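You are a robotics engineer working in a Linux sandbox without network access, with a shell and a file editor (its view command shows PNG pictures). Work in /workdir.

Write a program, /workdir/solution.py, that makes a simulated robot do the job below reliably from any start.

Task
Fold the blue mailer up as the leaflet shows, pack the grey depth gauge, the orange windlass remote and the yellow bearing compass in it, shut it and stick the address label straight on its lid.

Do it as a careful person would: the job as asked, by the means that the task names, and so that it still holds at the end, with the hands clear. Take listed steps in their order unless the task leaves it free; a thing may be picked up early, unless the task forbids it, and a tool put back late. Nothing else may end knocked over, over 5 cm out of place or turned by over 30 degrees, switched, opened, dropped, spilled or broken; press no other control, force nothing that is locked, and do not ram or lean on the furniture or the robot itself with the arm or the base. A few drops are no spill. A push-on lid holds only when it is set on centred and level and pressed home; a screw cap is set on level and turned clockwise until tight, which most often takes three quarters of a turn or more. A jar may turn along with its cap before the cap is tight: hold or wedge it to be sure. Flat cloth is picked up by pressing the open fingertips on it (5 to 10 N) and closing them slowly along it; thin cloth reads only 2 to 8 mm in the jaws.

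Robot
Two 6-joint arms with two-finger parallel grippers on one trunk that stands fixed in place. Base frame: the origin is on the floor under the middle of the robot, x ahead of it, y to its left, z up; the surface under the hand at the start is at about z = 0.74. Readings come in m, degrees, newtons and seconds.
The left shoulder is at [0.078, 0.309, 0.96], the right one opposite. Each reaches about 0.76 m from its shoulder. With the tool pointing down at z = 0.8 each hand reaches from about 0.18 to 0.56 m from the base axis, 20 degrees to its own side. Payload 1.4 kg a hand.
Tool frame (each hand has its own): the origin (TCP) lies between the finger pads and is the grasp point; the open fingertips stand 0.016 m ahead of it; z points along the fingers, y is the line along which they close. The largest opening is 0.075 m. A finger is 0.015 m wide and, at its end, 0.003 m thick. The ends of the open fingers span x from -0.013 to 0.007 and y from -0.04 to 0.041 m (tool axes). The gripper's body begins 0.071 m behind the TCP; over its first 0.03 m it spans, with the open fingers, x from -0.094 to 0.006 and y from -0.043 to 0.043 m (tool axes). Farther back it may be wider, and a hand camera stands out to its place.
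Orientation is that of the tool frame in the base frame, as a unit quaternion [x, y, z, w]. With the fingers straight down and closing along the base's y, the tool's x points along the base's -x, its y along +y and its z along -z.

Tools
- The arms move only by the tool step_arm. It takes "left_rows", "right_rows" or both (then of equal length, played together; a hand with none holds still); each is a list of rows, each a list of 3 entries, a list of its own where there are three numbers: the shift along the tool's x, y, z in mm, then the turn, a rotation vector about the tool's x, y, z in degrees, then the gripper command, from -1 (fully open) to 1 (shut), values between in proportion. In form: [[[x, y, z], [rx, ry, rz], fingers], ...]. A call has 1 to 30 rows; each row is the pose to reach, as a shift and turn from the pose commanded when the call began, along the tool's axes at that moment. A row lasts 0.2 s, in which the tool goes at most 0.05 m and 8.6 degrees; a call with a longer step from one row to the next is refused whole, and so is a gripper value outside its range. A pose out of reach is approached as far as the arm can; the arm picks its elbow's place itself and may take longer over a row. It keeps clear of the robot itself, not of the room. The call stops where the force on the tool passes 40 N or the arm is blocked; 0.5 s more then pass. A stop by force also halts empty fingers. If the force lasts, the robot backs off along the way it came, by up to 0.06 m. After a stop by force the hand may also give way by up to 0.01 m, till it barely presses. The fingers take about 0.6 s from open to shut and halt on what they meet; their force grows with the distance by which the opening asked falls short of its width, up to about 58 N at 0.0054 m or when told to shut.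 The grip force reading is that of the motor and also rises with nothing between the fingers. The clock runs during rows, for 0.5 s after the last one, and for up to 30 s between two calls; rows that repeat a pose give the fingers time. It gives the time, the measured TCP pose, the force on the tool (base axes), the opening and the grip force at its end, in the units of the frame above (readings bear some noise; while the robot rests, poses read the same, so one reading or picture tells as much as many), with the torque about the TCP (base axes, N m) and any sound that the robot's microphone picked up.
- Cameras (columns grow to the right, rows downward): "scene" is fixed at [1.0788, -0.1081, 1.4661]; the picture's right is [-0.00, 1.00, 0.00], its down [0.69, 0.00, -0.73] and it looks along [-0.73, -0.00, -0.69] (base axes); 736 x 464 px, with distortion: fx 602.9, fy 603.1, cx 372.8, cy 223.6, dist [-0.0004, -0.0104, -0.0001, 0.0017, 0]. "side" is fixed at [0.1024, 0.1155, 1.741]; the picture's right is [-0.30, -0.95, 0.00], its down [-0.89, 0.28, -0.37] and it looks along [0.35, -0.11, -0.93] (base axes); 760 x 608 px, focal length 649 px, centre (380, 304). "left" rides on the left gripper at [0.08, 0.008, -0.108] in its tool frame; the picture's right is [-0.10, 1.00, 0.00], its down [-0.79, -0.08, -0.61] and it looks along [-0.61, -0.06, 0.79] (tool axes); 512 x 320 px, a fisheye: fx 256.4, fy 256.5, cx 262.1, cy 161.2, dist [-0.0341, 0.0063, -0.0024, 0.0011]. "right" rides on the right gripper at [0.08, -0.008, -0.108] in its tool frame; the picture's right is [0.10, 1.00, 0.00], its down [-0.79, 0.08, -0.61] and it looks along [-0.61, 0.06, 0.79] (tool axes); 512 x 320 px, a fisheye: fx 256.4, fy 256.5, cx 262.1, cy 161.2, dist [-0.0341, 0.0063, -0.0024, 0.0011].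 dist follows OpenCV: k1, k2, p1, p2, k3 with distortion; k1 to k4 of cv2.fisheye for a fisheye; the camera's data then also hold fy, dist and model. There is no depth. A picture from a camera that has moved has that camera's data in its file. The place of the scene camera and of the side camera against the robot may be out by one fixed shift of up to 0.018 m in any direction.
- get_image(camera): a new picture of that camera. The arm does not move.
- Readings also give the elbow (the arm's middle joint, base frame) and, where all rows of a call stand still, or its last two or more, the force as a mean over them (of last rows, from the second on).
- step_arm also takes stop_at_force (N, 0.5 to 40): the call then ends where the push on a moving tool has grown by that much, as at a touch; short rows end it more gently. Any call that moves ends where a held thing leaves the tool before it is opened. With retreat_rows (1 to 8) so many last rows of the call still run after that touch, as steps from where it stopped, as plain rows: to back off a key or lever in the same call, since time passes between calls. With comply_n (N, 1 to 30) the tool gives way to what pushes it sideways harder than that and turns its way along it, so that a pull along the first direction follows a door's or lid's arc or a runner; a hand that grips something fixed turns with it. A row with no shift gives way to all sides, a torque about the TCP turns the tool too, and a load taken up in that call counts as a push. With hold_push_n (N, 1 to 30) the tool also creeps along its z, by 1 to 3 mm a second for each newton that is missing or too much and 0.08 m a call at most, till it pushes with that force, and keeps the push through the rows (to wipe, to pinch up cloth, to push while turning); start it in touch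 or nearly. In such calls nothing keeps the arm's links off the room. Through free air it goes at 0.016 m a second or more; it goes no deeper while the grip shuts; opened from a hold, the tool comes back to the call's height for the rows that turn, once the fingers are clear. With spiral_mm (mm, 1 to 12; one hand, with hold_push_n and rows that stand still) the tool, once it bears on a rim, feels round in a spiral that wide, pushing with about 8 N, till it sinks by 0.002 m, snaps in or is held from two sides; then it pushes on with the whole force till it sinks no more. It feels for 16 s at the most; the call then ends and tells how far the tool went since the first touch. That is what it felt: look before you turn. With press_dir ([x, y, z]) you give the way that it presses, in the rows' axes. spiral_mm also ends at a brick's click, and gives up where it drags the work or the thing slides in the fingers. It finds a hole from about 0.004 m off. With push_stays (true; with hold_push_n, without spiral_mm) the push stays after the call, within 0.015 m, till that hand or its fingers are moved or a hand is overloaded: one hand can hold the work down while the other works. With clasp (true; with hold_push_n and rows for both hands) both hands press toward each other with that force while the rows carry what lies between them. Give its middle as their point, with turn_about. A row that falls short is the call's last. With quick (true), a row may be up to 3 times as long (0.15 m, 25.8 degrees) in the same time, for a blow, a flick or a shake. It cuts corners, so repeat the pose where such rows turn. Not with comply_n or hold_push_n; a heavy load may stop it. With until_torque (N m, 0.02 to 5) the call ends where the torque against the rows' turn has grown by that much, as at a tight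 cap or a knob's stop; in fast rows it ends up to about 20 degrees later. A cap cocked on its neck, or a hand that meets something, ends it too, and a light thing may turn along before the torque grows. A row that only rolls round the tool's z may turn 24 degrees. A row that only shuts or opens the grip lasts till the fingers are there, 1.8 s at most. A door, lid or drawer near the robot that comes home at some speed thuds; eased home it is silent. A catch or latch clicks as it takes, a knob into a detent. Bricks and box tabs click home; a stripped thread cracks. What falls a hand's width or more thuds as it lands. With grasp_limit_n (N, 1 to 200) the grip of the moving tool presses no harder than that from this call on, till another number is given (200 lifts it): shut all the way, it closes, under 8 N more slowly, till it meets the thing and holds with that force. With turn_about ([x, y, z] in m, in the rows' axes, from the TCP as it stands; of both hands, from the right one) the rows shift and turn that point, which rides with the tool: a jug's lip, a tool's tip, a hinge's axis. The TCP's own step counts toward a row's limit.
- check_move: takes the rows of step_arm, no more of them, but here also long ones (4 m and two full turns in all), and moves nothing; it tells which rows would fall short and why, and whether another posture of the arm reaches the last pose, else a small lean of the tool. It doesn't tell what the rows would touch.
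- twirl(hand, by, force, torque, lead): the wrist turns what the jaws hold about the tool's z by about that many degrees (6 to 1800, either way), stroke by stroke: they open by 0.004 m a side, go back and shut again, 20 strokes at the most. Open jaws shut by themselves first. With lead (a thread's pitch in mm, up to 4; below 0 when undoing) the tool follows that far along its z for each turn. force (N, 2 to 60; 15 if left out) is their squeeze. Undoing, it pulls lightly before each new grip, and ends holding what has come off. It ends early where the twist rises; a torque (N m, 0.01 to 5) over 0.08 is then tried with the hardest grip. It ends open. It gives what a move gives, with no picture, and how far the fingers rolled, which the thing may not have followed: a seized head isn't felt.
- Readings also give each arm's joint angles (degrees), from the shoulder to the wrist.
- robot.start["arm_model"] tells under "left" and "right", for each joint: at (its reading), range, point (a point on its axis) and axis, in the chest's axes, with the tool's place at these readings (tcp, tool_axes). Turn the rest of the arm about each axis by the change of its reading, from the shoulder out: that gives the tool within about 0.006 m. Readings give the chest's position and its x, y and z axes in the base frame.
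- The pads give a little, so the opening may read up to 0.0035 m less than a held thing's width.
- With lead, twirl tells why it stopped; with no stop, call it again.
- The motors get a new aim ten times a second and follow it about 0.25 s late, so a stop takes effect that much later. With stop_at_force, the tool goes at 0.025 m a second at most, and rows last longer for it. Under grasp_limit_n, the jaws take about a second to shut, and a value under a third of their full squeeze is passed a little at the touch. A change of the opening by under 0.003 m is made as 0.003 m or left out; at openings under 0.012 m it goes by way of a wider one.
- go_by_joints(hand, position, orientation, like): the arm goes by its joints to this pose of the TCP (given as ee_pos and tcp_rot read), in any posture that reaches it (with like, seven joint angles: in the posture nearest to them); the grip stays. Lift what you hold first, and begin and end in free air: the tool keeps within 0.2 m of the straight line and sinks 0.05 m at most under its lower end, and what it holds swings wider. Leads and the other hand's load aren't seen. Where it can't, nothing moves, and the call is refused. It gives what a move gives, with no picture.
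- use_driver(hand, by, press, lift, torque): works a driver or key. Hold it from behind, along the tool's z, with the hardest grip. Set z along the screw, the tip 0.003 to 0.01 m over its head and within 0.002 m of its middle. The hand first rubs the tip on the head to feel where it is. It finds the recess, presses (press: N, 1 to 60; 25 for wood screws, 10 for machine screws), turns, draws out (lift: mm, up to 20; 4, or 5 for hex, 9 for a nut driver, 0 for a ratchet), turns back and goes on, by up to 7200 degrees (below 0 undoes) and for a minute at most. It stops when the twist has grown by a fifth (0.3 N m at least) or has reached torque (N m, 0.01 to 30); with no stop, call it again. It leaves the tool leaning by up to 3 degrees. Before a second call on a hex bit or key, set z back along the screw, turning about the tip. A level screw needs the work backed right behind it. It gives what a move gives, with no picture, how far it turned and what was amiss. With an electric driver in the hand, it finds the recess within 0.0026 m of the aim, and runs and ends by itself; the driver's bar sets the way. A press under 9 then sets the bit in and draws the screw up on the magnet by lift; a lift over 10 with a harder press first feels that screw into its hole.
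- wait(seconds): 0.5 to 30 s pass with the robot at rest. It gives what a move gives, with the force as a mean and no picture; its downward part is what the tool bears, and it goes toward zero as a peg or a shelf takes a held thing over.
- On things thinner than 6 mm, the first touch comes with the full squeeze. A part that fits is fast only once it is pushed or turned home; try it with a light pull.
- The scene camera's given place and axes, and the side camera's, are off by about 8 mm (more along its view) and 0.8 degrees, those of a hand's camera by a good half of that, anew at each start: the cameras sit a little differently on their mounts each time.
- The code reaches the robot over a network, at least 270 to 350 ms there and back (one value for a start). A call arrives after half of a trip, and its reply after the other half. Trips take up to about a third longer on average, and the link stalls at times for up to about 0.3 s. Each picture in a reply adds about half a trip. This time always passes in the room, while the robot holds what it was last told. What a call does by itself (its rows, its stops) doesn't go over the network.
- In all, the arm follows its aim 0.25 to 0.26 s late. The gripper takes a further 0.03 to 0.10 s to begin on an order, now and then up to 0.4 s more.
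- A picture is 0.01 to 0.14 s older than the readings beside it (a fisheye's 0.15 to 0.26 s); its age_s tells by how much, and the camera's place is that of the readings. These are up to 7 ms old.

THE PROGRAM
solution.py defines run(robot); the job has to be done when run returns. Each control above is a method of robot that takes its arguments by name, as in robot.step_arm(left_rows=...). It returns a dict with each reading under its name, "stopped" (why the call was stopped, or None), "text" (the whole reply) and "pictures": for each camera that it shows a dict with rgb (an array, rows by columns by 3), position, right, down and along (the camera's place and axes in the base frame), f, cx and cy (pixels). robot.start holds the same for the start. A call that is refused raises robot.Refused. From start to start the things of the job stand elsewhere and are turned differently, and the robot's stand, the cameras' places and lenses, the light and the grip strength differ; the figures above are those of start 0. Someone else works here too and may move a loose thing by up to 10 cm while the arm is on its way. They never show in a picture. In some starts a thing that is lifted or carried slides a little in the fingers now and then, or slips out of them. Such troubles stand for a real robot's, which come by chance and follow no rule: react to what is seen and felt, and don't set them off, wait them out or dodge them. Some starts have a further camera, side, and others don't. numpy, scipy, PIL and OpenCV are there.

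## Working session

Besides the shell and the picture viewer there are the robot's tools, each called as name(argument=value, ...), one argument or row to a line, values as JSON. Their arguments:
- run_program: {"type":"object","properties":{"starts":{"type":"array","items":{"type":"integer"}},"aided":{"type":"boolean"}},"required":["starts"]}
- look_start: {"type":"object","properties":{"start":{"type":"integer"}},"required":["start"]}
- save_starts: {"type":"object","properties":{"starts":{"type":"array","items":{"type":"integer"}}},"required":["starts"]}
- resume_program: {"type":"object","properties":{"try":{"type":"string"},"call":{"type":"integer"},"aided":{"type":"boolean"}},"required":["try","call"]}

Start 0 reads:
time: 0.0
left_ee_pos: [0.2794, 0.4369, 0.9821]
left_tcp_rot: [0.0, 1.0, 0.001, 0.004]
left_ft_force: [0.4, 0.1, -0.5]
left_moment: [0.01, -0.03, -0.01]
left_opening: 0.075
left_grasp_force: 0.1
left_joint angles: [-27.6, 5.0, 0.0, 98.9, 75.7, 89.9, -27.6]
left_elbow: [0.098, 0.32, 1.223]
right_ee_pos: [0.332, -0.2103, 0.9559]
right_tcp_rot: [0.0, 1.0, -0.005, -0.008]
right_ft_force: [-0.1, -0.2, 1.3]
right_moment: [0.0, -0.01, 0.03]
right_opening: 0.075
right_grasp_force: 0.0
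right_joint angles: [16.0, 13.5, 0.0, 95.1, 72.5, 90.3, 16.0]
right_elbow: [0.1379, -0.278, 1.2169]
chest position: [0.0, -0.0001, 0.9602]
chest axes: [[1.0, 0.0, 0.0], [0.0, 1.0, 0.0], [0.0, 0.0, 1.0]]
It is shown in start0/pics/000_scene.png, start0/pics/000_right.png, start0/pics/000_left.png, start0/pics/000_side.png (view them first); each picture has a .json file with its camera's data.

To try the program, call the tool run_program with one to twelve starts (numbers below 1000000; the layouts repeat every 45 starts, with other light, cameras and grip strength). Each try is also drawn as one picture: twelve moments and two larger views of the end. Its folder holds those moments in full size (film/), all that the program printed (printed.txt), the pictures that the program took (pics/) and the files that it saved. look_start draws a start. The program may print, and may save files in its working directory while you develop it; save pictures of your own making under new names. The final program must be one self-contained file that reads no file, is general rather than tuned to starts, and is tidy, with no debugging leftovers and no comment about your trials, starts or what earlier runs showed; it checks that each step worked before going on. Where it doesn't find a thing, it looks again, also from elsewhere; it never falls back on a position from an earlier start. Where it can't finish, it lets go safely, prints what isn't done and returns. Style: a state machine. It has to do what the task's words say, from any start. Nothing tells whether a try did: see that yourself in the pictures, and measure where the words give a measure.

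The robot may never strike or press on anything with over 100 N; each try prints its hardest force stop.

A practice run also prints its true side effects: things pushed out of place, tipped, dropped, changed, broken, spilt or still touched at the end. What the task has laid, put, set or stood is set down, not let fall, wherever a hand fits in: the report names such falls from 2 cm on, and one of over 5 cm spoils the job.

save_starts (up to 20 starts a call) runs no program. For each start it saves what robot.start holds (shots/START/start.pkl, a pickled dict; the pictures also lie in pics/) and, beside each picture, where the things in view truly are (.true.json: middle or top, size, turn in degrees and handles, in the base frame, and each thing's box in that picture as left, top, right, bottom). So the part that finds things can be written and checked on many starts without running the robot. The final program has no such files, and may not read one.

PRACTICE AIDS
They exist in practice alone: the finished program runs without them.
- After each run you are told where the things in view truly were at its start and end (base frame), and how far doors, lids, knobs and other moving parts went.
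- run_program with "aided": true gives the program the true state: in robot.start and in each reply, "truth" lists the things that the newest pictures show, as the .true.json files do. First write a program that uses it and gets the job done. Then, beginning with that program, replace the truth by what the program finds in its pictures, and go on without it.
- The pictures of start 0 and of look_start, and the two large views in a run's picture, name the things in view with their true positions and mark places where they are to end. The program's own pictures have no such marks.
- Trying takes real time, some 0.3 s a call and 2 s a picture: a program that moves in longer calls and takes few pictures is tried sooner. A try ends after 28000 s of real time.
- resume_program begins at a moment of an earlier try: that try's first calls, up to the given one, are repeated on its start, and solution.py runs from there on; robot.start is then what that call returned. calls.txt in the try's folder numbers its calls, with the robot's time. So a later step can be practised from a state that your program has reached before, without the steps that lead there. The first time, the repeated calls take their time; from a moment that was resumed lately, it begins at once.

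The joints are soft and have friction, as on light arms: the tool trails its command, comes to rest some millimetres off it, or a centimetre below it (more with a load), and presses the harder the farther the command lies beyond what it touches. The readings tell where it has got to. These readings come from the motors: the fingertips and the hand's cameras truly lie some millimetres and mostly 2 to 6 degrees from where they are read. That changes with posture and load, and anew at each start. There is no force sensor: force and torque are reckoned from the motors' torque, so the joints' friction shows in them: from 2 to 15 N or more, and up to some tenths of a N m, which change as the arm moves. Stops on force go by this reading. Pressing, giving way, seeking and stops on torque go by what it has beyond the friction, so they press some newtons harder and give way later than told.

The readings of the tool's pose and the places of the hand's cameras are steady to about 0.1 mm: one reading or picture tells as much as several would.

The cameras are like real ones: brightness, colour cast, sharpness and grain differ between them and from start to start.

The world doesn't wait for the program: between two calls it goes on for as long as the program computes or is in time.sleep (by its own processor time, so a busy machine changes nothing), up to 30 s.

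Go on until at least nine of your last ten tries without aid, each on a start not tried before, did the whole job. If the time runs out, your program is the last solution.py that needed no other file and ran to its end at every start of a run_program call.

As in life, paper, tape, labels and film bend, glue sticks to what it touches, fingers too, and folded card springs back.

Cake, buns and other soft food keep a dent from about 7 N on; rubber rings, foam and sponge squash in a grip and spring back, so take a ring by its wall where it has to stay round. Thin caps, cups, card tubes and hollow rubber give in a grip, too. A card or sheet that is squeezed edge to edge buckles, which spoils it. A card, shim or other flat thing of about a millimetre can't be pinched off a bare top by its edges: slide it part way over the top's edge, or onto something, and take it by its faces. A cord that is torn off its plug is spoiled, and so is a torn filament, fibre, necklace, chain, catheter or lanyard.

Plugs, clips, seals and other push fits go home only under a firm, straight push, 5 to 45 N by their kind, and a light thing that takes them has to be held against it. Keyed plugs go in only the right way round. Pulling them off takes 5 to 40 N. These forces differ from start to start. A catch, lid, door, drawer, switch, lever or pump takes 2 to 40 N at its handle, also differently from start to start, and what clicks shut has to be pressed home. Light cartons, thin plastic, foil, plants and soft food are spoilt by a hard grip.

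```bash
cd /workdir; ls -laR . | head -50; nproc; free -g; python3 -c "import cv2, numpy, scipy; print(cv2.__version__, numpy.__version__, scipy.__version__)"; python3 --version
```

```text
.:
total 16
drwxr-xr-x  4 agent agent 4096 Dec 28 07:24 .
drwxr-xr-x 22 root  root  4096 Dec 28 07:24 ..
drwxr-xr-x  2 agent agent 4096 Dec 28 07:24 pics
drwxr-xr-x  3 agent agent 4096 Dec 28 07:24 start0

./pics:
total 8
drwxr-xr-x 2 agent agent 4096 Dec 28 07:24 .
drwxr-xr-x 4 agent agent 4096 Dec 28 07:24 ..

./start0:
total 12
drwxr-xr-x 3 agent agent 4096 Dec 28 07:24 .
drwxr-xr-x 4 agent agent 4096 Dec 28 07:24 ..
drwxr-xr-x 2 agent agent 4096 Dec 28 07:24 pics

./start0/pics:
total 1788
drwxr-xr-x 2 agent agent   4096 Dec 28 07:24 .
drwxr-xr-x 3 agent agent   4096 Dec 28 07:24 ..
-rw-r--r-- 1 agent agent    274 Jan  1  1970 000_left.json
-rw-r--r-- 1 agent agent 267673 Jan  1  1970 000_left.png
-rw-r--r-- 1 agent agent    277 Jan  1  1970 000_right.json
-rw-r--r-- 1 agent agent 263072 Jan  1  1970 000_right.png
-rw-r--r-- 1 agent agent    276 Jan  1  1970 000_scene.json
-rw-r--r-- 1 agent agent 480613 Jan  1  1970 000_scene.png
-rw-r--r-- 1 agent agent    197 Jan  1  1970 000_side.json
-rw-r--r-- 1 agent agent 786162 Jan  1  1970 000_side.png
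2
               total        used        free      shared  buff/cache   available
Mem:               3           0           3           0           0           3
Swap:              0           0           0
4.12.0 2.3.5 1.16.1
Python 3.13.15
```

View /workdir/start0/pics/000_scene.png

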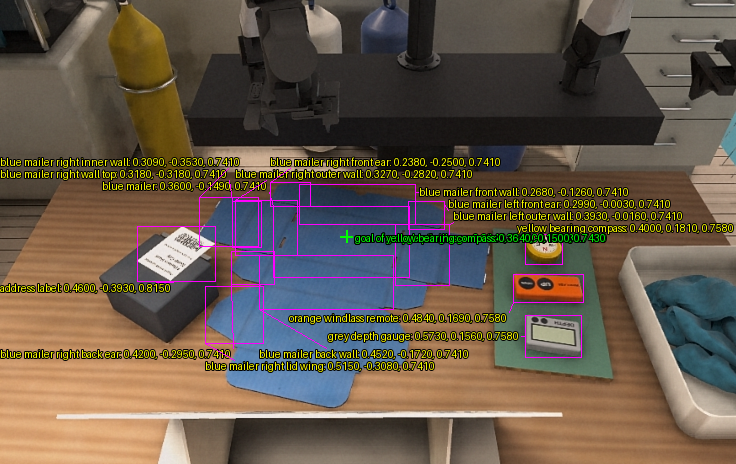

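View /workdir/start0/pics/000_side.png

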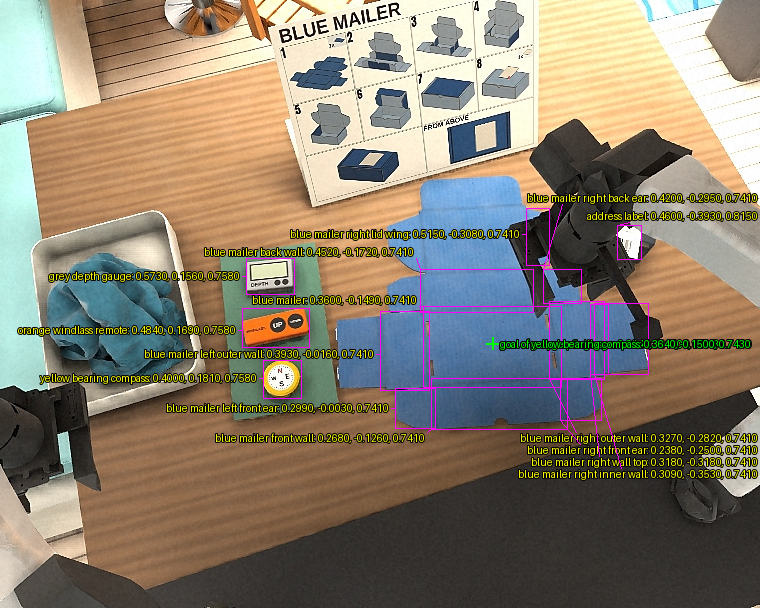

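View /workdir/start0/pics/000_left.png

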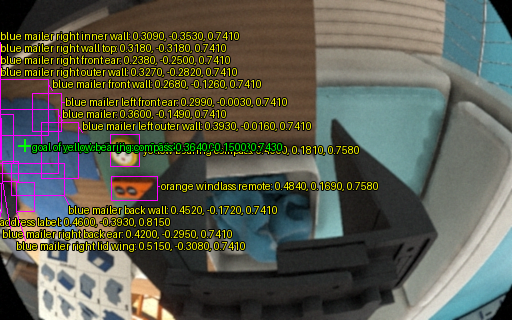

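View /workdir/start0/pics/000_right.png

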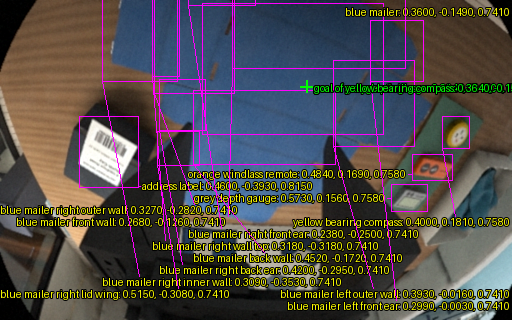

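save_starts(
  starts=[0,1,2,3,4,5,6,7,8,9,10,11,12,13,14,15,16,17,18,19],
)

```text
shots/0: start.pkl, pics/000_scene.true.json, pics/000_right.true.json, pics/000_left.true.json, pics/000_side.true.json
shots/1: start.pkl, pics/000_scene.true.json, pics/000_right.true.json, pics/000_left.true.json, pics/000_side.true.json
shots/2: start.pkl, pics/000_scene.true.json, pics/000_right.true.json, pics/000_left.true.json, pics/000_side.true.json
shots/3: start.pkl, pics/000_scene.true.json, pics/000_right.true.json, pics/000_left.true.json, pics/000_side.true.json
shots/4: start.pkl, pics/000_scene.true.json, pics/000_right.true.json, pics/000_left.true.json, pics/000_side.true.json
shots/5: start.pkl, pics/000_scene.true.json, pics/000_right.true.json, pics/000_left.true.json, pics/000_side.true.json
shots/6: start.pkl, pics/000_scene.true.json, pics/000_right.true.json, pics/000_left.true.json, pics/000_side.true.json
shots/7: start.pkl, pics/000_scene.true.json, pics/000_right.true.json, pics/000_left.true.json, pics/000_side.true.json
shots/8: start.pkl, pics/000_scene.true.json, pics/000_right.true.json, pics/000_left.true.json, pics/000_side.true.json
shots/9: start.pkl, pics/000_scene.true.json, pics/000_right.true.json, pics/000_left.true.json, pics/000_side.true.json
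shots/10: start.pkl, pics/000_scene.true.json, pics/000_right.true.json, pics/000_left.true.json, pics/000_side.true.json
shots/11: start.pkl, pics/000_scene.true.json, pics/000_right.true.json, pics/000_left.true.json, pics/000_side.true.json
shots/12: start.pkl, pics/000_scene.true.json, pics/000_right.true.json, pics/000_left.true.json, pics/000_side.true.json
shots/13: start.pkl, pics/000_scene.true.json, pics/000_right.true.json, pics/000_left.true.json, pics/000_side.true.json
shots/14: start.pkl, pics/000_scene.true.json, pics/000_right.true.json, pics/000_left.true.json, pics/000_side.true.json
shots/15: start.pkl, pics/000_scene.true.json, pics/000_right.true.json, pics/000_left.true.json, pics/000_side.true.json
shots/16: start.pkl, pics/000_scene.true.json, pics/000_right.true.json, pics/000_left.true.json, pics/000_side.true.json
shots/17: start.pkl, pics/000_scene.true.json, pics/000_right.true.json, pics/000_left.true.json, pics/000_side.true.json
shots/18: start.pkl, pics/000_scene.true.json, pics/000_right.true.json, pics/000_left.true.json, pics/000_side.true.json
shots/19: start.pkl, pics/000_scene.true.json, pics/000_right.true.json, pics/000_left.true.json, pics/000_side.true.json
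```

```bash
cd /workdir; cat start0/pics/*.json; ls -R shots | head -40
```

```text
{"position": [0.1983, 0.4444, 1.0892], "right": [0.097, 0.9953, 0.0028], "down": [0.783, -0.0781, 0.6171], "along": [0.6144, -0.0577, -0.7869], "f": 256.4, "cx": 262.1, "cy": 161.2, "fy": 256.5, "dist": [-0.0341, 0.0063, -0.0024, 0.0011], "model": "fisheye", "age_s": 0.202}{"position": [0.2535, -0.2179, 1.0654], "right": [-0.0983, 0.9952, -0.0077], "down": [0.7973, 0.0834, 0.5979], "along": [0.5956, 0.0525, -0.8016], "f": 256.4, "cx": 262.1, "cy": 161.2, "fy": 256.5, "dist": [-0.0341, 0.0063, -0.0024, 0.0011], "model": "fisheye", "age_s": 0.184}{"position": [1.0788, -0.1081, 1.4661], "right": [-0.0009, 1.0, 0.0], "down": [0.6881, 0.0006, -0.7256], "along": [-0.7256, -0.0007, -0.6881], "f": 602.9, "cx": 372.8, "cy": 223.6, "fy": 603.1, "dist": [-0.0004, -0.0104, -0.0001, 0.0017, 0], "model": "radial", "age_s": 0.073}{"position": [0.1024, 0.1155, 1.741], "right": [-0.2974, -0.9548, 0.0], "down": [-0.8874, 0.2764, -0.369], "along": [0.3523, -0.1097, -0.9294], "f": 649.2, "cx": 380.0, "cy": 304.0, "age_s": 0.081}shots:
0
1
10
11
12
13
14
15
16
17
18
19
2
3
4
5
6
7
8
9

shots/0:
pics
start.pkl

shots/0/pics:
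000_left.json
000_left.png
000_left.true.json
000_right.json
000_right.png
000_right.true.json
000_scene.json
000_scene.png
000_scene.true.json
000_side.json
000_side.png
000_side.true.json
```

```bash
cd /workdir; cat shots/0/pics/000_scene.true.json; echo; python3 -c "
import pickle
d=pickle.load(open('shots/0/start.pkl','rb'))
for k,v in d.items():
    if k=='pictures':
        for c,p in v.items(): print(c,{a:(b if a!='rgb' else b.shape) for a,b in p.items()})
    else: print(k,':',v)
"
```

```text
{"time_s": 0.0, "things": [{"name": "blue mailer", "centre": [0.36, -0.149, 0.741], "size": [0.206, 0.123, 0.003], "yaw": -104.0, "tilt": 0, "foot_top_z": [0.74, 0.743], "box": [273, 206, 409, 277]}, {"name": "grey depth gauge", "centre": [0.573, 0.156, 0.758], "size": [0.075, 0.052, 0.018], "yaw": -101.0, "tilt": 0, "foot_top_z": [0.749, 0.767], "box": [525, 315, 581, 357]}, {"name": "blue mailer inside", "top": [0.364, -0.15, 0.743], "size": [0.162, 0.096], "yaw": -104.0}, {"name": "orange windlass remote", "centre": [0.484, 0.169, 0.758], "size": [0.1, 0.042, 0.018], "yaw": -94.0, "tilt": 0, "foot_top_z": [0.749, 0.767], "box": [513, 274, 583, 302]}, {"name": "yellow bearing compass", "centre": [0.4, 0.181, 0.758], "size": [0.056, 0.056, 0.019], "yaw": -98.0, "tilt": 0, "foot_top_z": [0.749, 0.768], "box": [525, 234, 562, 264]}, {"name": "address label", "centre": [0.46, -0.393, 0.815], "size": [0.07, 0.09, 0.0], "yaw": -123.0, "tilt": 0, "foot_top_z": [0.814, 0.816], "box": [137, 226, 215, 281]}, {"name": "blue mailer right outer wall", "centre": [0.327, -0.282, 0.741], "moves": "turns", "axis": [-0.97, 0.24, 0.0], "pivot": [0.335, -0.249, 0.741], "now": 0.0, "shut_open": [90.0, 0.0], "box": [235, 200, 297, 255]}, {"name": "blue mailer front wall", "centre": [0.268,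 -0.126, 0.741], "moves": "turns", "axis": [0.24, 0.97, 0.0], "pivot": [0.3, -0.134, 0.741], "now": 0.0, "shut_open": [90.0, 0.0], "box": [299, 184, 415, 224]}, {"name": "blue mailer right front ear", "centre": [0.238, -0.25, 0.741], "handles": [[0.237, -0.272, 0.741]], "moves": "turns", "axis": [-0.97, 0.24, 0.0], "pivot": [0.243, -0.223, 0.741], "now": -0.0, "shut_open": [90.0, 0.0], "box": [270, 182, 310, 206]}, {"name": "blue mailer right wall top", "centre": [0.318, -0.318, 0.741], "moves": "turns", "axis": [-0.97, 0.24, 0.0], "pivot": [0.319, -0.314, 0.741], "now": 0.0, "shut_open": [90.0, 0.0], "box": [232, 201, 261, 247]}, {"name": "blue mailer back wall", "centre": [0.452, -0.172, 0.741], "moves": "turns", "axis": [-0.24, -0.97, 0.0], "pivot": [0.419, -0.164, 0.741], "now": -0.0, "shut_open": [90.0, 0.0], "box": [259, 255, 393, 309]}, {"name": "blue mailer right back ear", "centre": [0.42, -0.295, 0.741], "handles": [[0.411, -0.315, 0.741]], "moves": "turns", "axis": [-0.97, 0.24, 0.0], "pivot": [0.429, -0.269, 0.741], "now": 0.0, "shut_open": [90.0, 0.0], "box": [231, 251, 274, 284]}, {"name": "blue mailer right inner wall", "centre": [0.309, -0.353, 0.741], "handles": [[0.303, -0.377, 0.741]], "moves": "turns", "axis": [-0.97, 0.24, 0.0], "pivot": [0.317, -0.321, 0.741], "now": 0.0, "shut_open": [90.0, 0.0], "box": [199, 197, 258, 246]}, {"name": "blue mailer left outer wall", "centre": [0.393, -0.016, 0.741], "moves": "turns", "axis": [0.97, -0.24, 0.0], "pivot": [0.385, -0.049, 0.741], "now": 0.0, "shut_open": [90.0, 0.0], "box": [395, 224, 449, 285]}, {"name": "blue mailer left front ear", "centre": [0.299, -0.003, 0.741], "handles": [[0.309, 0.018, 0.741]], "moves": "turns", "axis": [0.97, -0.24, 0.0], "pivot": [0.291, -0.029, 0.741], "now": -0.0, "shut_open":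 [90.0, 0.0], "box": [408, 201, 444, 229]}, {"name": "blue mailer right lid wing", "centre": [0.515, -0.308, 0.741], "handles": [[0.521, -0.335, 0.741]], "moves": "turns", "axis": [-0.97, 0.24, 0.0], "pivot": [0.519, -0.283, 0.741], "now": 0.0, "shut_open": [90.0, 0.0], "box": [205, 286, 263, 343]}]}
stopped : None
text : time: 0.0
left_ee_pos: [0.2794, 0.4369, 0.9821]
left_tcp_rot: [0.0, 1.0, 0.001, 0.004]
left_ft_force: [0.4, 0.1, -0.5]
left_moment: [0.01, -0.03, -0.01]
left_opening: 0.075
left_grasp_force: 0.1
left_joint angles: [-27.6, 5.0, 0.0, 98.9, 75.7, 89.9, -27.6]
left_elbow: [0.098, 0.32, 1.223]
right_ee_pos: [0.332, -0.2103, 0.9559]
right_tcp_rot: [0.0, 1.0, -0.005, -0.008]
right_ft_force: [-0.1, -0.2, 1.3]
right_moment: [0.0, -0.01, 0.03]
right_opening: 0.075
right_grasp_force: 0.0
right_joint angles: [16.0, 13.5, 0.0, 95.1, 72.5, 90.3, 16.0]
right_elbow: [0.1379, -0.278, 1.2169]
chest position: [0.0, -0.0001, 0.9602]
chest axes: [[1.0, 0.0, 0.0], [0.0, 1.0, 0.0], [0.0, 0.0, 1.0]]
time : 0.0
left_ee_pos : [0.2794, 0.4369, 0.9821]
left_tcp_rot : [0.0, 1.0, 0.001, 0.004]
left_ft_force : [0.4, 0.1, -0.5]
left_moment : [0.01, -0.03, -0.01]
left_opening : 0.075
left_grasp_force : 0.1
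left_joint angles : [-27.6, 5.0, 0.0, 98.9, 75.7, 89.9, -27.6]
left_elbow : [0.098, 0.32, 1.223]
right_ee_pos : [0.332, -0.2103, 0.9559]
right_tcp_rot : [0.0, 1.0, -0.005, -0.008]
right_ft_force : [-0.1, -0.2, 1.3]
right_moment : [0.0, -0.01, 0.03]
right_opening : 0.075
right_grasp_force : 0.0
right_joint angles : [16.0, 13.5, 0.0, 95.1, 72.5, 90.3, 16.0]
right_elbow : [0.1379, -0.278, 1.2169]
chest position : [0.0, -0.0001, 0.9602]
chest axes : [[1.0, 0.0, 0.0], [0.0, 1.0, 0.0], [0.0, 0.0, 1.0]]
scene {'position': array([ 1.0788, -0.1081,  1.4661]), 'right': array([-9.e-04,  1.e+00,  0.e+00]), 'down': array([ 6.881e-01,  6.000e-04, -7.256e-01]), 'along': array([-7.256e-01, -7.000e-04, -6.881e-01]), 'f': 602.9, 'cx': 372.8, 'cy': 223.6, 'fy': 603.1, 'dist': array([-0.0004, -0.0104, -0.0001,  0.0017,  0.    ]), 'model': 'radial', 'age_s': 0.073, 'rgb': (464, 736, 3)}
right {'position': array([ 0.2535, -0.2179,  1.0654]), 'right': array([-0.0983,  0.9952, -0.0077]), 'down': array([0.7973, 0.0834, 0.5979]), 'along': array([ 0.5956,  0.0525, -0.8016]), 'f': 256.4, 'cx': 262.1, 'cy': 161.2, 'fy': 256.5, 'dist': array([-0.0341,  0.0063, -0.0024,  0.0011]), 'model': 'fisheye', 'age_s': 0.184, 'rgb': (320, 512, 3)}
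left {'position': array([0.1983, 0.4444, 1.0892]), 'right': array([0.097 , 0.9953, 0.0028]), 'down': array([ 0.783 , -0.0781,  0.6171]), 'along': array([ 0.6144, -0.0577, -0.7869]), 'f': 256.4, 'cx': 262.1, 'cy': 161.2, 'fy': 256.5, 'dist': array([-0.0341,  0.0063, -0.0024,  0.0011]), 'model': 'fisheye', 'age_s': 0.202, 'rgb': (320, 512, 3)}
side {'position': array([0.1024, 0.1155, 1.741 ]), 'right': array([-0.2974, -0.9548,  0.    ]), 'down': array([-0.8874,  0.2764, -0.369 ]), 'along': array([ 0.3523, -0.1097, -0.9294]), 'f': 649.2, 'cx': 380.0, 'cy': 304.0, 'age_s': 0.081, 'rgb': (608, 760, 3)}
arm_model : {'left': {'at': [-27.58, 4.98, 0.0, 98.9, 75.73, 89.89, -27.59], 'range': [[-148.0, 173.0], [-88.0, 118.0], [0.0, 0.0], [2.0, 175.0], [-88.0, 88.0], [2.0, 178.0], [-118.0, 118.0]], 'point': [[0.06, 0.3, -0.0409], [0.0777, 0.3092, 0.0], [0.0777, 0.3092, 0.0], [0.0981, 0.3199, 0.263], [0.3216, 0.4366, 0.2625], [0.3571, 0.4552, 0.1888], [0.3223, 0.4369, 0.1532]], 'axis': [[0.0, 0.0, -1.0], [-0.4629, 0.8864, 0.0], [0.0, 0.0, 0.0], [-0.4629, 0.8864, 0.0], [-0.4629, 0.8864, 0.0], [0.8864, 0.4629, 0.0069], [-0.007, -0.0014, 1.0]], 'slides': [False, False, False, False, False, False, False], 'tcp': [0.2792, 0.4371, 0.0219], 'tool_axes': [[-1.0, 0.0003, -0.007], [0.0003, 1.0, 0.0014], [0.007, 0.0014, -1.0]]}, 'right': {'at': [15.97, 13.5, 0.0, 95.09, 72.48, 90.3, 15.96], 'range': [[-148.0, 173.0], [-88.0, 118.0], [0.0, 0.0], [2.0, 175.0], [-88.0, 88.0], [2.0, 178.0], [-118.0, 118.0]], 'point': [[0.06, -0.3, -0.0409], [0.0792, -0.2945, 0.0], [0.0792, -0.2945, 0.0], [0.1385, -0.2775, 0.2567], [0.3801, -0.2084, 0.2355], [0.4168, -0.1979, 0.1608], [0.3782, -0.2091, 0.1262]], 'axis': [[0.0, 0.0, 1.0], [-0.2752, 0.9614, 0.0], [0.0, 0.0, 0.0], [-0.2752, 0.9614, 0.0], [-0.2752, 0.9614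, 0.0], [-0.9612, -0.2751, 0.0186], [-0.0165, -0.0101, -0.9998]], 'slides': [False, False, False, False, False, False, False], 'tcp': [0.3321, -0.2104, -0.004], 'tool_axes': [[-0.9999, -0.0002, 0.0165], [-0.0004, 1.0, -0.0101], [-0.0165, -0.0101, -0.9998]]}}
```

```bash
cd /workdir; mkdir -p v; python3 -c "
import cv2
im=cv2.imread('shots/0/pics/000_side.png')
c=im[0:220,250:560]
cv2.imwrite('v/leaf.png',cv2.resize(c,None,fx=4.5,fy=4.5,interpolation=cv2.INTER_CUBIC))
c=im[160:450,320:680]
cv2.imwrite('v/blank.png',cv2.resize(c,None,fx=3.5,fy=3.5,interpolation=cv2.INTER_CUBIC))
"
```

```text
(no output)
```

View /workdir/v/leaf.png

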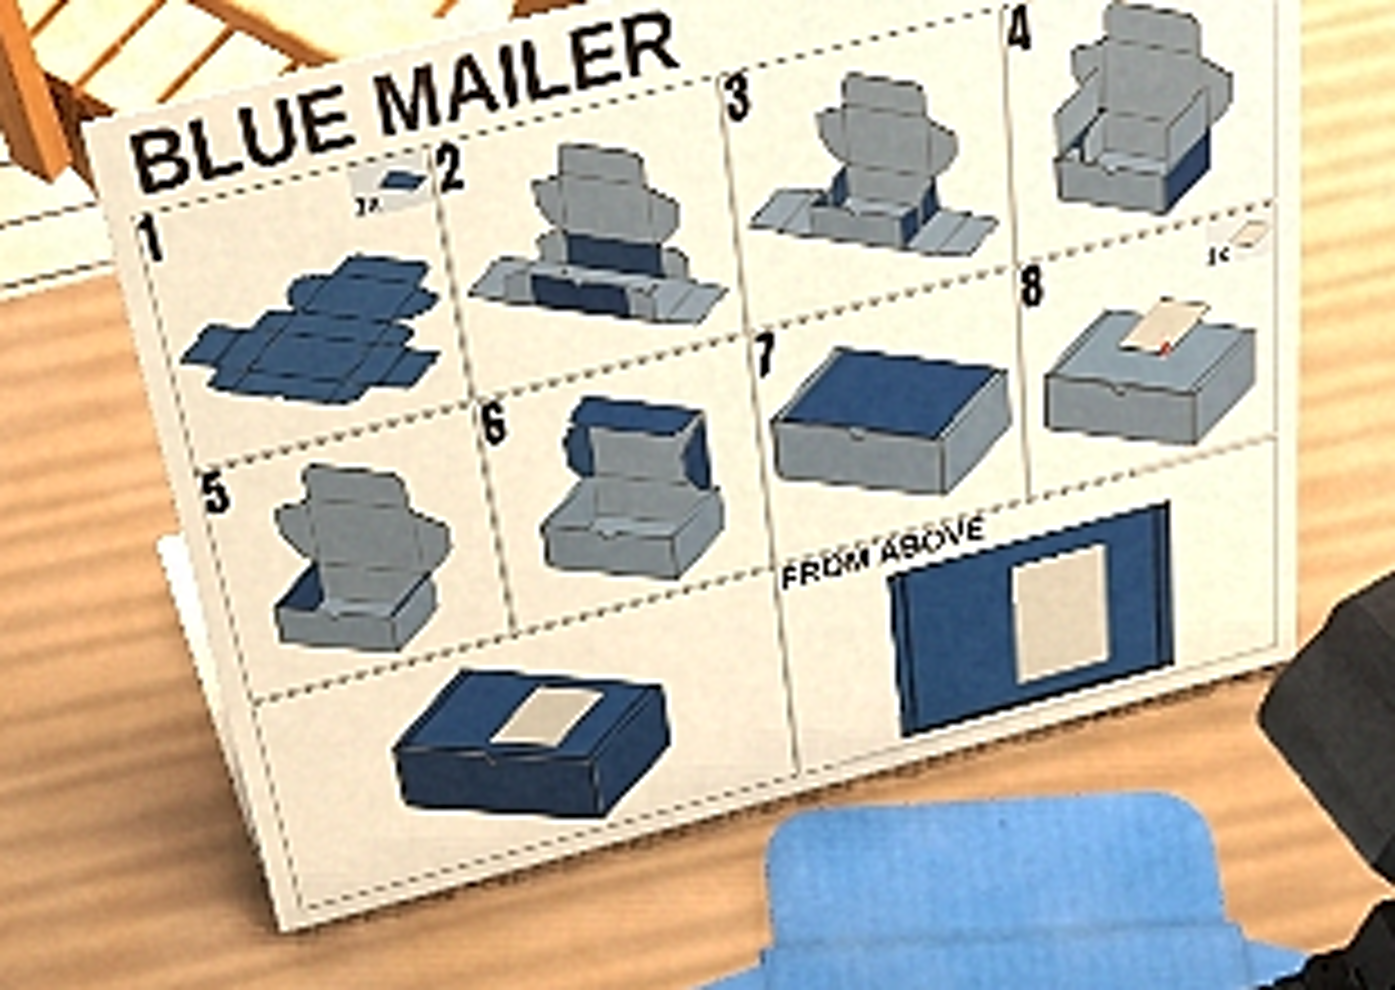

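View /workdir/v/blank.png

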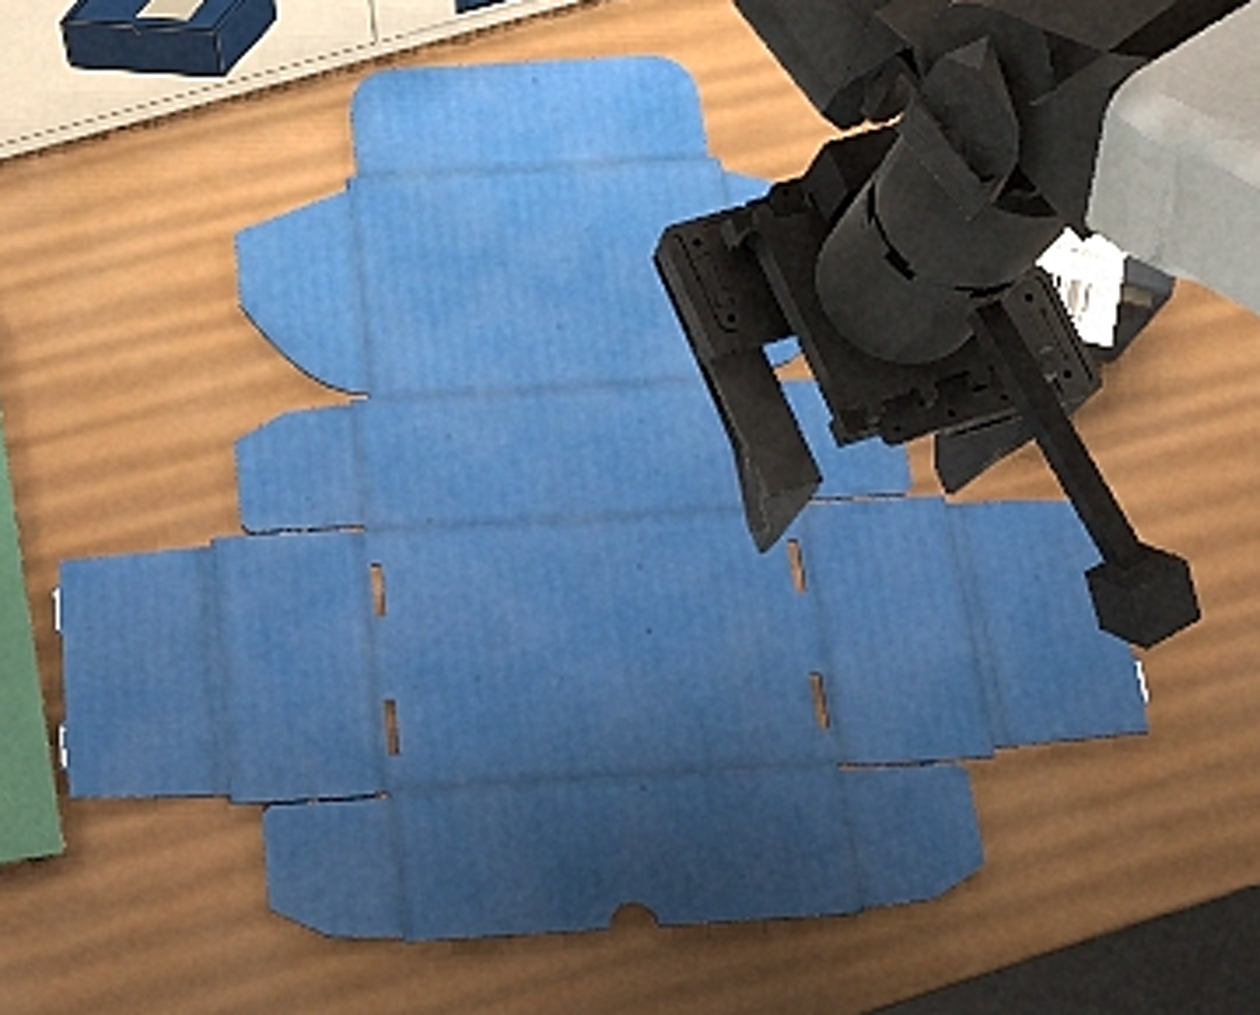

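```bash
cd /workdir; python3 -c "
import cv2, numpy as np
for k in range(0,20,10):
  ims=[cv2.resize(cv2.imread(f'shots/{i}/pics/000_scene.png'),(600,378)) for i in range(k,k+9)]
  for i,im in enumerate(ims): cv2.putText(im,str(k+i),(5,25),0,0.8,(0,255,0),2)
  cv2.imwrite(f'v/m{k}.png',np.vstack([np.hstack(ims[j*3:j*3+3]) for j in range(3)]))
"
python3 - <<'E'
import json,glob
for i in range(20):
    T={}
    for f in glob.glob(f'/workdir/shots/{i}/pics/*.true.json'):
        for t in json.load(open(f))['things']: T[t['name']]=t
    print(i, len(T))
    for n,t in T.items():
        if 'size' in t: print('   ',n,t.get('centre',t.get('top')),t['size'],t['yaw'],t.get('tilt'))
E
```

```text
0 16
    blue mailer [0.36, -0.149, 0.741] [0.206, 0.123, 0.003] -104.0 0
    grey depth gauge [0.573, 0.156, 0.758] [0.075, 0.052, 0.018] -101.0 0
    blue mailer inside [0.364, -0.15, 0.743] [0.162, 0.096] -104.0 None
    orange windlass remote [0.484, 0.169, 0.758] [0.1, 0.042, 0.018] -94.0 0
    yellow bearing compass [0.4, 0.181, 0.758] [0.056, 0.056, 0.019] -98.0 0
    address label [0.46, -0.393, 0.815] [0.07, 0.09, 0.0] -123.0 0
1 16
    blue mailer [0.36, -0.071, 0.741] [0.206, 0.123, 0.003] -67.0 0
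    grey depth gauge [0.622, 0.229, 0.758] [0.075, 0.052, 0.018] -95.0 0
    blue mailer inside [0.363, -0.069, 0.743] [0.162, 0.096] -67.0 None
    orange windlass remote [0.532, 0.233, 0.758] [0.1, 0.042, 0.018] -88.0 0
    yellow bearing compass [0.447, 0.236, 0.758] [0.056, 0.056, 0.019] -92.0 0
    address label [0.508, -0.39, 0.815] [0.07, 0.09, 0.0] -100.0 0
2 16
    blue mailer [0.243, -0.123, 0.741] [0.206, 0.123, 0.003] -90.0 0
    grey depth gauge [0.534, 0.19, 0.758] [0.075, 0.052, 0.018] -93.0 0
    blue mailer inside [0.247, -0.123, 0.743] [0.162, 0.096] -90.0 None
    orange windlass remote [0.444, 0.19, 0.758] [0.1, 0.042, 0.018] -86.0 0
    yellow bearing compass [0.359, 0.19, 0.758] [0.056, 0.056, 0.019] -90.0 0
    address label [0.424, -0.416, 0.815] [0.07, 0.09, 0.0] -108.0 0
3 16
    blue mailer [0.36, -0.063, 0.741] [0.206, 0.123, 0.003] -63.0 0
    grey depth gauge [0.557, 0.264, 0.758] [0.075, 0.052, 0.018] -98.0 0
    blue mailer inside [0.364, -0.061, 0.743] [0.162, 0.096] -63.0 None
    orange windlass remote [0.467, 0.272, 0.758] [0.1, 0.042, 0.018] -91.0 0
    yellow bearing compass [0.382, 0.28, 0.758] [0.056, 0.056, 0.019] -95.0 0
    address label [0.463, -0.362, 0.815] [0.07, 0.09, 0.0] -107.0 0
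4 13
    blue mailer [0.401, -0.137, 0.741] [0.206, 0.123, 0.003] -74.0 0
    grey depth gauge [0.686, 0.235, 0.758] [0.075, 0.052, 0.018] -95.0 0
    blue mailer inside [0.405, -0.136, 0.743] [0.162, 0.096] -74.0 None
    orange windlass remote [0.596, 0.238, 0.758] [0.1, 0.042, 0.018] -88.0 0
    yellow bearing compass [0.511, 0.241, 0.758] [0.056, 0.056, 0.019] -92.0 0
    address label [0.591, -0.439, 0.815] [0.07, 0.09, 0.0] -81.0 0
    label feeder [0.629, -0.433, 0.777] [0.12, 0.118, 0.075] -81.0 0
5 16
    blue mailer [0.345, 0.011, 0.741] [0.206, 0.123, 0.003] -67.0 0
    grey depth gauge [0.619, 0.311, 0.758] [0.075, 0.052, 0.018] -99.0 0
    blue mailer inside [0.349, 0.012, 0.743] [0.162, 0.096] -67.0 None
    orange windlass remote [0.529, 0.321, 0.758] [0.1, 0.042, 0.018] -92.0 0
    yellow bearing compass [0.445, 0.33, 0.758] [0.056, 0.056, 0.019] -96.0 0
    address label [0.561, -0.291, 0.815] [0.07, 0.09, 0.0] -67.0 0
6 16
    blue mailer [0.245, -0.02, 0.741] [0.206, 0.123, 0.003] -75.0 0
    grey depth gauge [0.514, 0.3, 0.758] [0.075, 0.052, 0.018] -104.0 0
    blue mailer inside [0.249, -0.019, 0.743] [0.162, 0.096] -75.0 None
    orange windlass remote [0.426, 0.318, 0.758] [0.1, 0.042, 0.018] -97.0 0
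    yellow bearing compass [0.343, 0.334, 0.758] [0.056, 0.056, 0.019] -101.0 0
    address label [0.43, -0.271, 0.815] [0.07, 0.09, 0.0] -68.0 0
7 16
    blue mailer [0.356, -0.072, 0.741] [0.206, 0.123, 0.003] -73.0 0
    grey depth gauge [0.613, 0.251, 0.758] [0.075, 0.052, 0.018] -104.0 0
    blue mailer inside [0.36, -0.071, 0.743] [0.162, 0.096] -73.0 None
    orange windlass remote [0.524, 0.268, 0.758] [0.1, 0.042, 0.018] -97.0 0
    yellow bearing compass [0.441, 0.284, 0.758] [0.056, 0.056, 0.019] -101.0 0
    address label [0.557, -0.347, 0.815] [0.07, 0.09, 0.0] -103.0 0
8 16
    blue mailer [0.281, 0.006, 0.741] [0.206, 0.123, 0.003] -76.0 0
    grey depth gauge [0.536, 0.314, 0.758] [0.075, 0.052, 0.018] -99.0 0
    blue mailer inside [0.285, 0.007, 0.743] [0.162, 0.096] -76.0 None
    orange windlass remote [0.446, 0.323, 0.758] [0.1, 0.042, 0.018] -92.0 0
    yellow bearing compass [0.362, 0.332, 0.758] [0.056, 0.056, 0.019] -96.0 0
    address label [0.465, -0.26, 0.815] [0.07, 0.09, 0.0] -107.0 0
9 16
    blue mailer [0.319, -0.141, 0.741] [0.206, 0.123, 0.003] -96.0 0
    grey depth gauge [0.559, 0.212, 0.758] [0.075, 0.052, 0.018] -98.0 0
    blue mailer inside [0.323, -0.141, 0.743] [0.162, 0.096] -96.0 None
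    orange windlass remote [0.469, 0.219, 0.758] [0.1, 0.042, 0.018] -91.0 0
    yellow bearing compass [0.384, 0.226, 0.758] [0.056, 0.056, 0.019] -95.0 0
    address label [0.51, -0.378, 0.815] [0.07, 0.09, 0.0] -88.0 0
10 16
    blue mailer [0.343, -0.1, 0.741] [0.206, 0.123, 0.003] -72.0 0
    grey depth gauge [0.614, 0.238, 0.758] [0.075, 0.052, 0.018] -93.0 0
    blue mailer inside [0.347, -0.098, 0.743] [0.162, 0.096] -72.0 None
    orange windlass remote [0.524, 0.238, 0.758] [0.1, 0.042, 0.018] -86.0 0
    yellow bearing compass [0.439, 0.238, 0.758] [0.056, 0.056, 0.019] -90.0 0
    address label [0.502, -0.347, 0.815] [0.07, 0.09, 0.0] -108.0 0
    label feeder [0.539, -0.358, 0.777] [0.12, 0.118, 0.075] -108.0 0
    instrument board [0.529, 0.238, 0.744] [0.16, 0.28, 0.009] -90.0 0
    white washing basket [0.63, 0.448, 0.77] [0.29, 0.216, 0.06] 0.0 0
11 16
    blue mailer [0.35, -0.015, 0.741] [0.206, 0.123, 0.003] -101.0 0
    grey depth gauge [0.694, 0.277, 0.758] [0.075, 0.052, 0.018] -89.0 0
    blue mailer inside [0.354, -0.016, 0.743] [0.162, 0.096] -101.0 None
    orange windlass remote [0.605, 0.27, 0.758] [0.1, 0.042, 0.018] -82.0 0
    yellow bearing compass [0.52, 0.264, 0.758] [0.056, 0.056, 0.019] -86.0 0
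    address label [0.476, -0.333, 0.815] [0.07, 0.09, 0.0] -68.0 0
    label feeder [0.511, -0.318, 0.777] [0.12, 0.118, 0.075] -68.0 0
    white washing basket [0.58, 0.498, 0.77] [0.29, 0.216, 0.06] 0.0 0
12 16
    blue mailer [0.344, -0.18, 0.741] [0.206, 0.123, 0.003] -89.0 0
    grey depth gauge [0.633, 0.177, 0.758] [0.075, 0.052, 0.018] -94.0 0
    blue mailer inside [0.348, -0.18, 0.743] [0.162, 0.096] -89.0 None
    orange windlass remote [0.543, 0.179, 0.758] [0.1, 0.042, 0.018] -87.0 0
    yellow bearing compass [0.458, 0.181, 0.758] [0.056, 0.056, 0.019] -91.0 0
    address label [0.524, -0.445, 0.815] [0.07, 0.09, 0.0] -105.0 0
13 16
    blue mailer [0.437, -0.214, 0.741] [0.206, 0.123, 0.003] -68.0 0
    grey depth gauge [0.661, 0.117, 0.758] [0.075, 0.052, 0.018] -94.0 0
    blue mailer inside [0.44, -0.212, 0.743] [0.162, 0.096] -68.0 None
    orange windlass remote [0.571, 0.118, 0.758] [0.1, 0.042, 0.018] -87.0 0
    yellow bearing compass [0.486, 0.12, 0.758] [0.056, 0.056, 0.019] -91.0 0
    address label [0.611, -0.441, 0.815] [0.07, 0.09, 0.0] -124.0 0
14 16
    blue mailer [0.394, -0.033, 0.741] [0.206, 0.123, 0.003] -76.0 0
    grey depth gauge [0.628, 0.269, 0.758] [0.075, 0.052, 0.018] -97.0 0
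    blue mailer inside [0.397, -0.032, 0.743] [0.162, 0.096] -76.0 None
    orange windlass remote [0.538, 0.275, 0.758] [0.1, 0.042, 0.018] -90.0 0
    yellow bearing compass [0.454, 0.281, 0.758] [0.056, 0.056, 0.019] -94.0 0
    address label [0.533, -0.335, 0.815] [0.07, 0.09, 0.0] -53.0 0
15 16
    blue mailer [0.242, -0.06, 0.741] [0.206, 0.123, 0.003] -91.0 0
    grey depth gauge [0.408, 0.19, 0.758] [0.075, 0.052, 0.018] 85.0 0
    blue mailer inside [0.246, -0.061, 0.743] [0.162, 0.096] -91.0 None
    orange windlass remote [0.498, 0.188, 0.758] [0.1, 0.042, 0.018] 92.0 0
    yellow bearing compass [0.583, 0.186, 0.758] [0.056, 0.056, 0.019] 89.0 0
    address label [0.417, -0.497, 0.815] [0.07, 0.09, 0.0] -68.0 0
16 16
    blue mailer [0.303, -0.057, 0.741] [0.206, 0.123, 0.003] -93.0 0
    grey depth gauge [0.535, 0.328, 0.758] [0.075, 0.052, 0.018] -96.0 0
    blue mailer inside [0.307, -0.057, 0.743] [0.162, 0.096] -93.0 None
    orange windlass remote [0.445, 0.333, 0.758] [0.1, 0.042, 0.018] -89.0 0
    yellow bearing compass [0.36, 0.337, 0.758] [0.056, 0.056, 0.019] -93.0 0
    address label [0.421, -0.294, 0.815] [0.07, 0.09, 0.0] -79.0 0
17 16
    blue mailer [0.394, -0.206, 0.741] [0.206, 0.123, 0.003] -64.0 0
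    grey depth gauge [0.665, 0.111, 0.758] [0.075, 0.052, 0.018] -97.0 0
    blue mailer inside [0.397, -0.204, 0.743] [0.162, 0.096] -64.0 None
    orange windlass remote [0.575, 0.117, 0.758] [0.1, 0.042, 0.018] -90.0 0
    yellow bearing compass [0.49, 0.122, 0.758] [0.056, 0.056, 0.019] -94.0 0
    address label [0.564, -0.504, 0.815] [0.07, 0.09, 0.0] -96.0 0
18 16
    blue mailer [0.271, -0.075, 0.741] [0.206, 0.123, 0.003] -71.0 0
    grey depth gauge [0.532, 0.238, 0.758] [0.075, 0.052, 0.018] -91.0 0
    blue mailer inside [0.275, -0.074, 0.743] [0.162, 0.096] -71.0 None
    orange windlass remote [0.443, 0.234, 0.758] [0.1, 0.042, 0.018] -84.0 0
    yellow bearing compass [0.358, 0.231, 0.758] [0.056, 0.056, 0.019] -88.0 0
    address label [0.408, -0.404, 0.815] [0.07, 0.09, 0.0] -86.0 0
19 16
    blue mailer [0.254, -0.177, 0.741] [0.206, 0.123, 0.003] -91.0 0
    grey depth gauge [0.529, 0.148, 0.758] [0.075, 0.052, 0.018] -104.0 0
    blue mailer inside [0.258, -0.177, 0.743] [0.162, 0.096] -91.0 None
    orange windlass remote [0.441, 0.166, 0.758] [0.1, 0.042, 0.018] -97.0 0
    yellow bearing compass [0.358, 0.182, 0.758] [0.056, 0.056, 0.019] -101.0 0
    address label [0.404, -0.41, 0.815] [0.07, 0.09, 0.0] -103.0 0
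```

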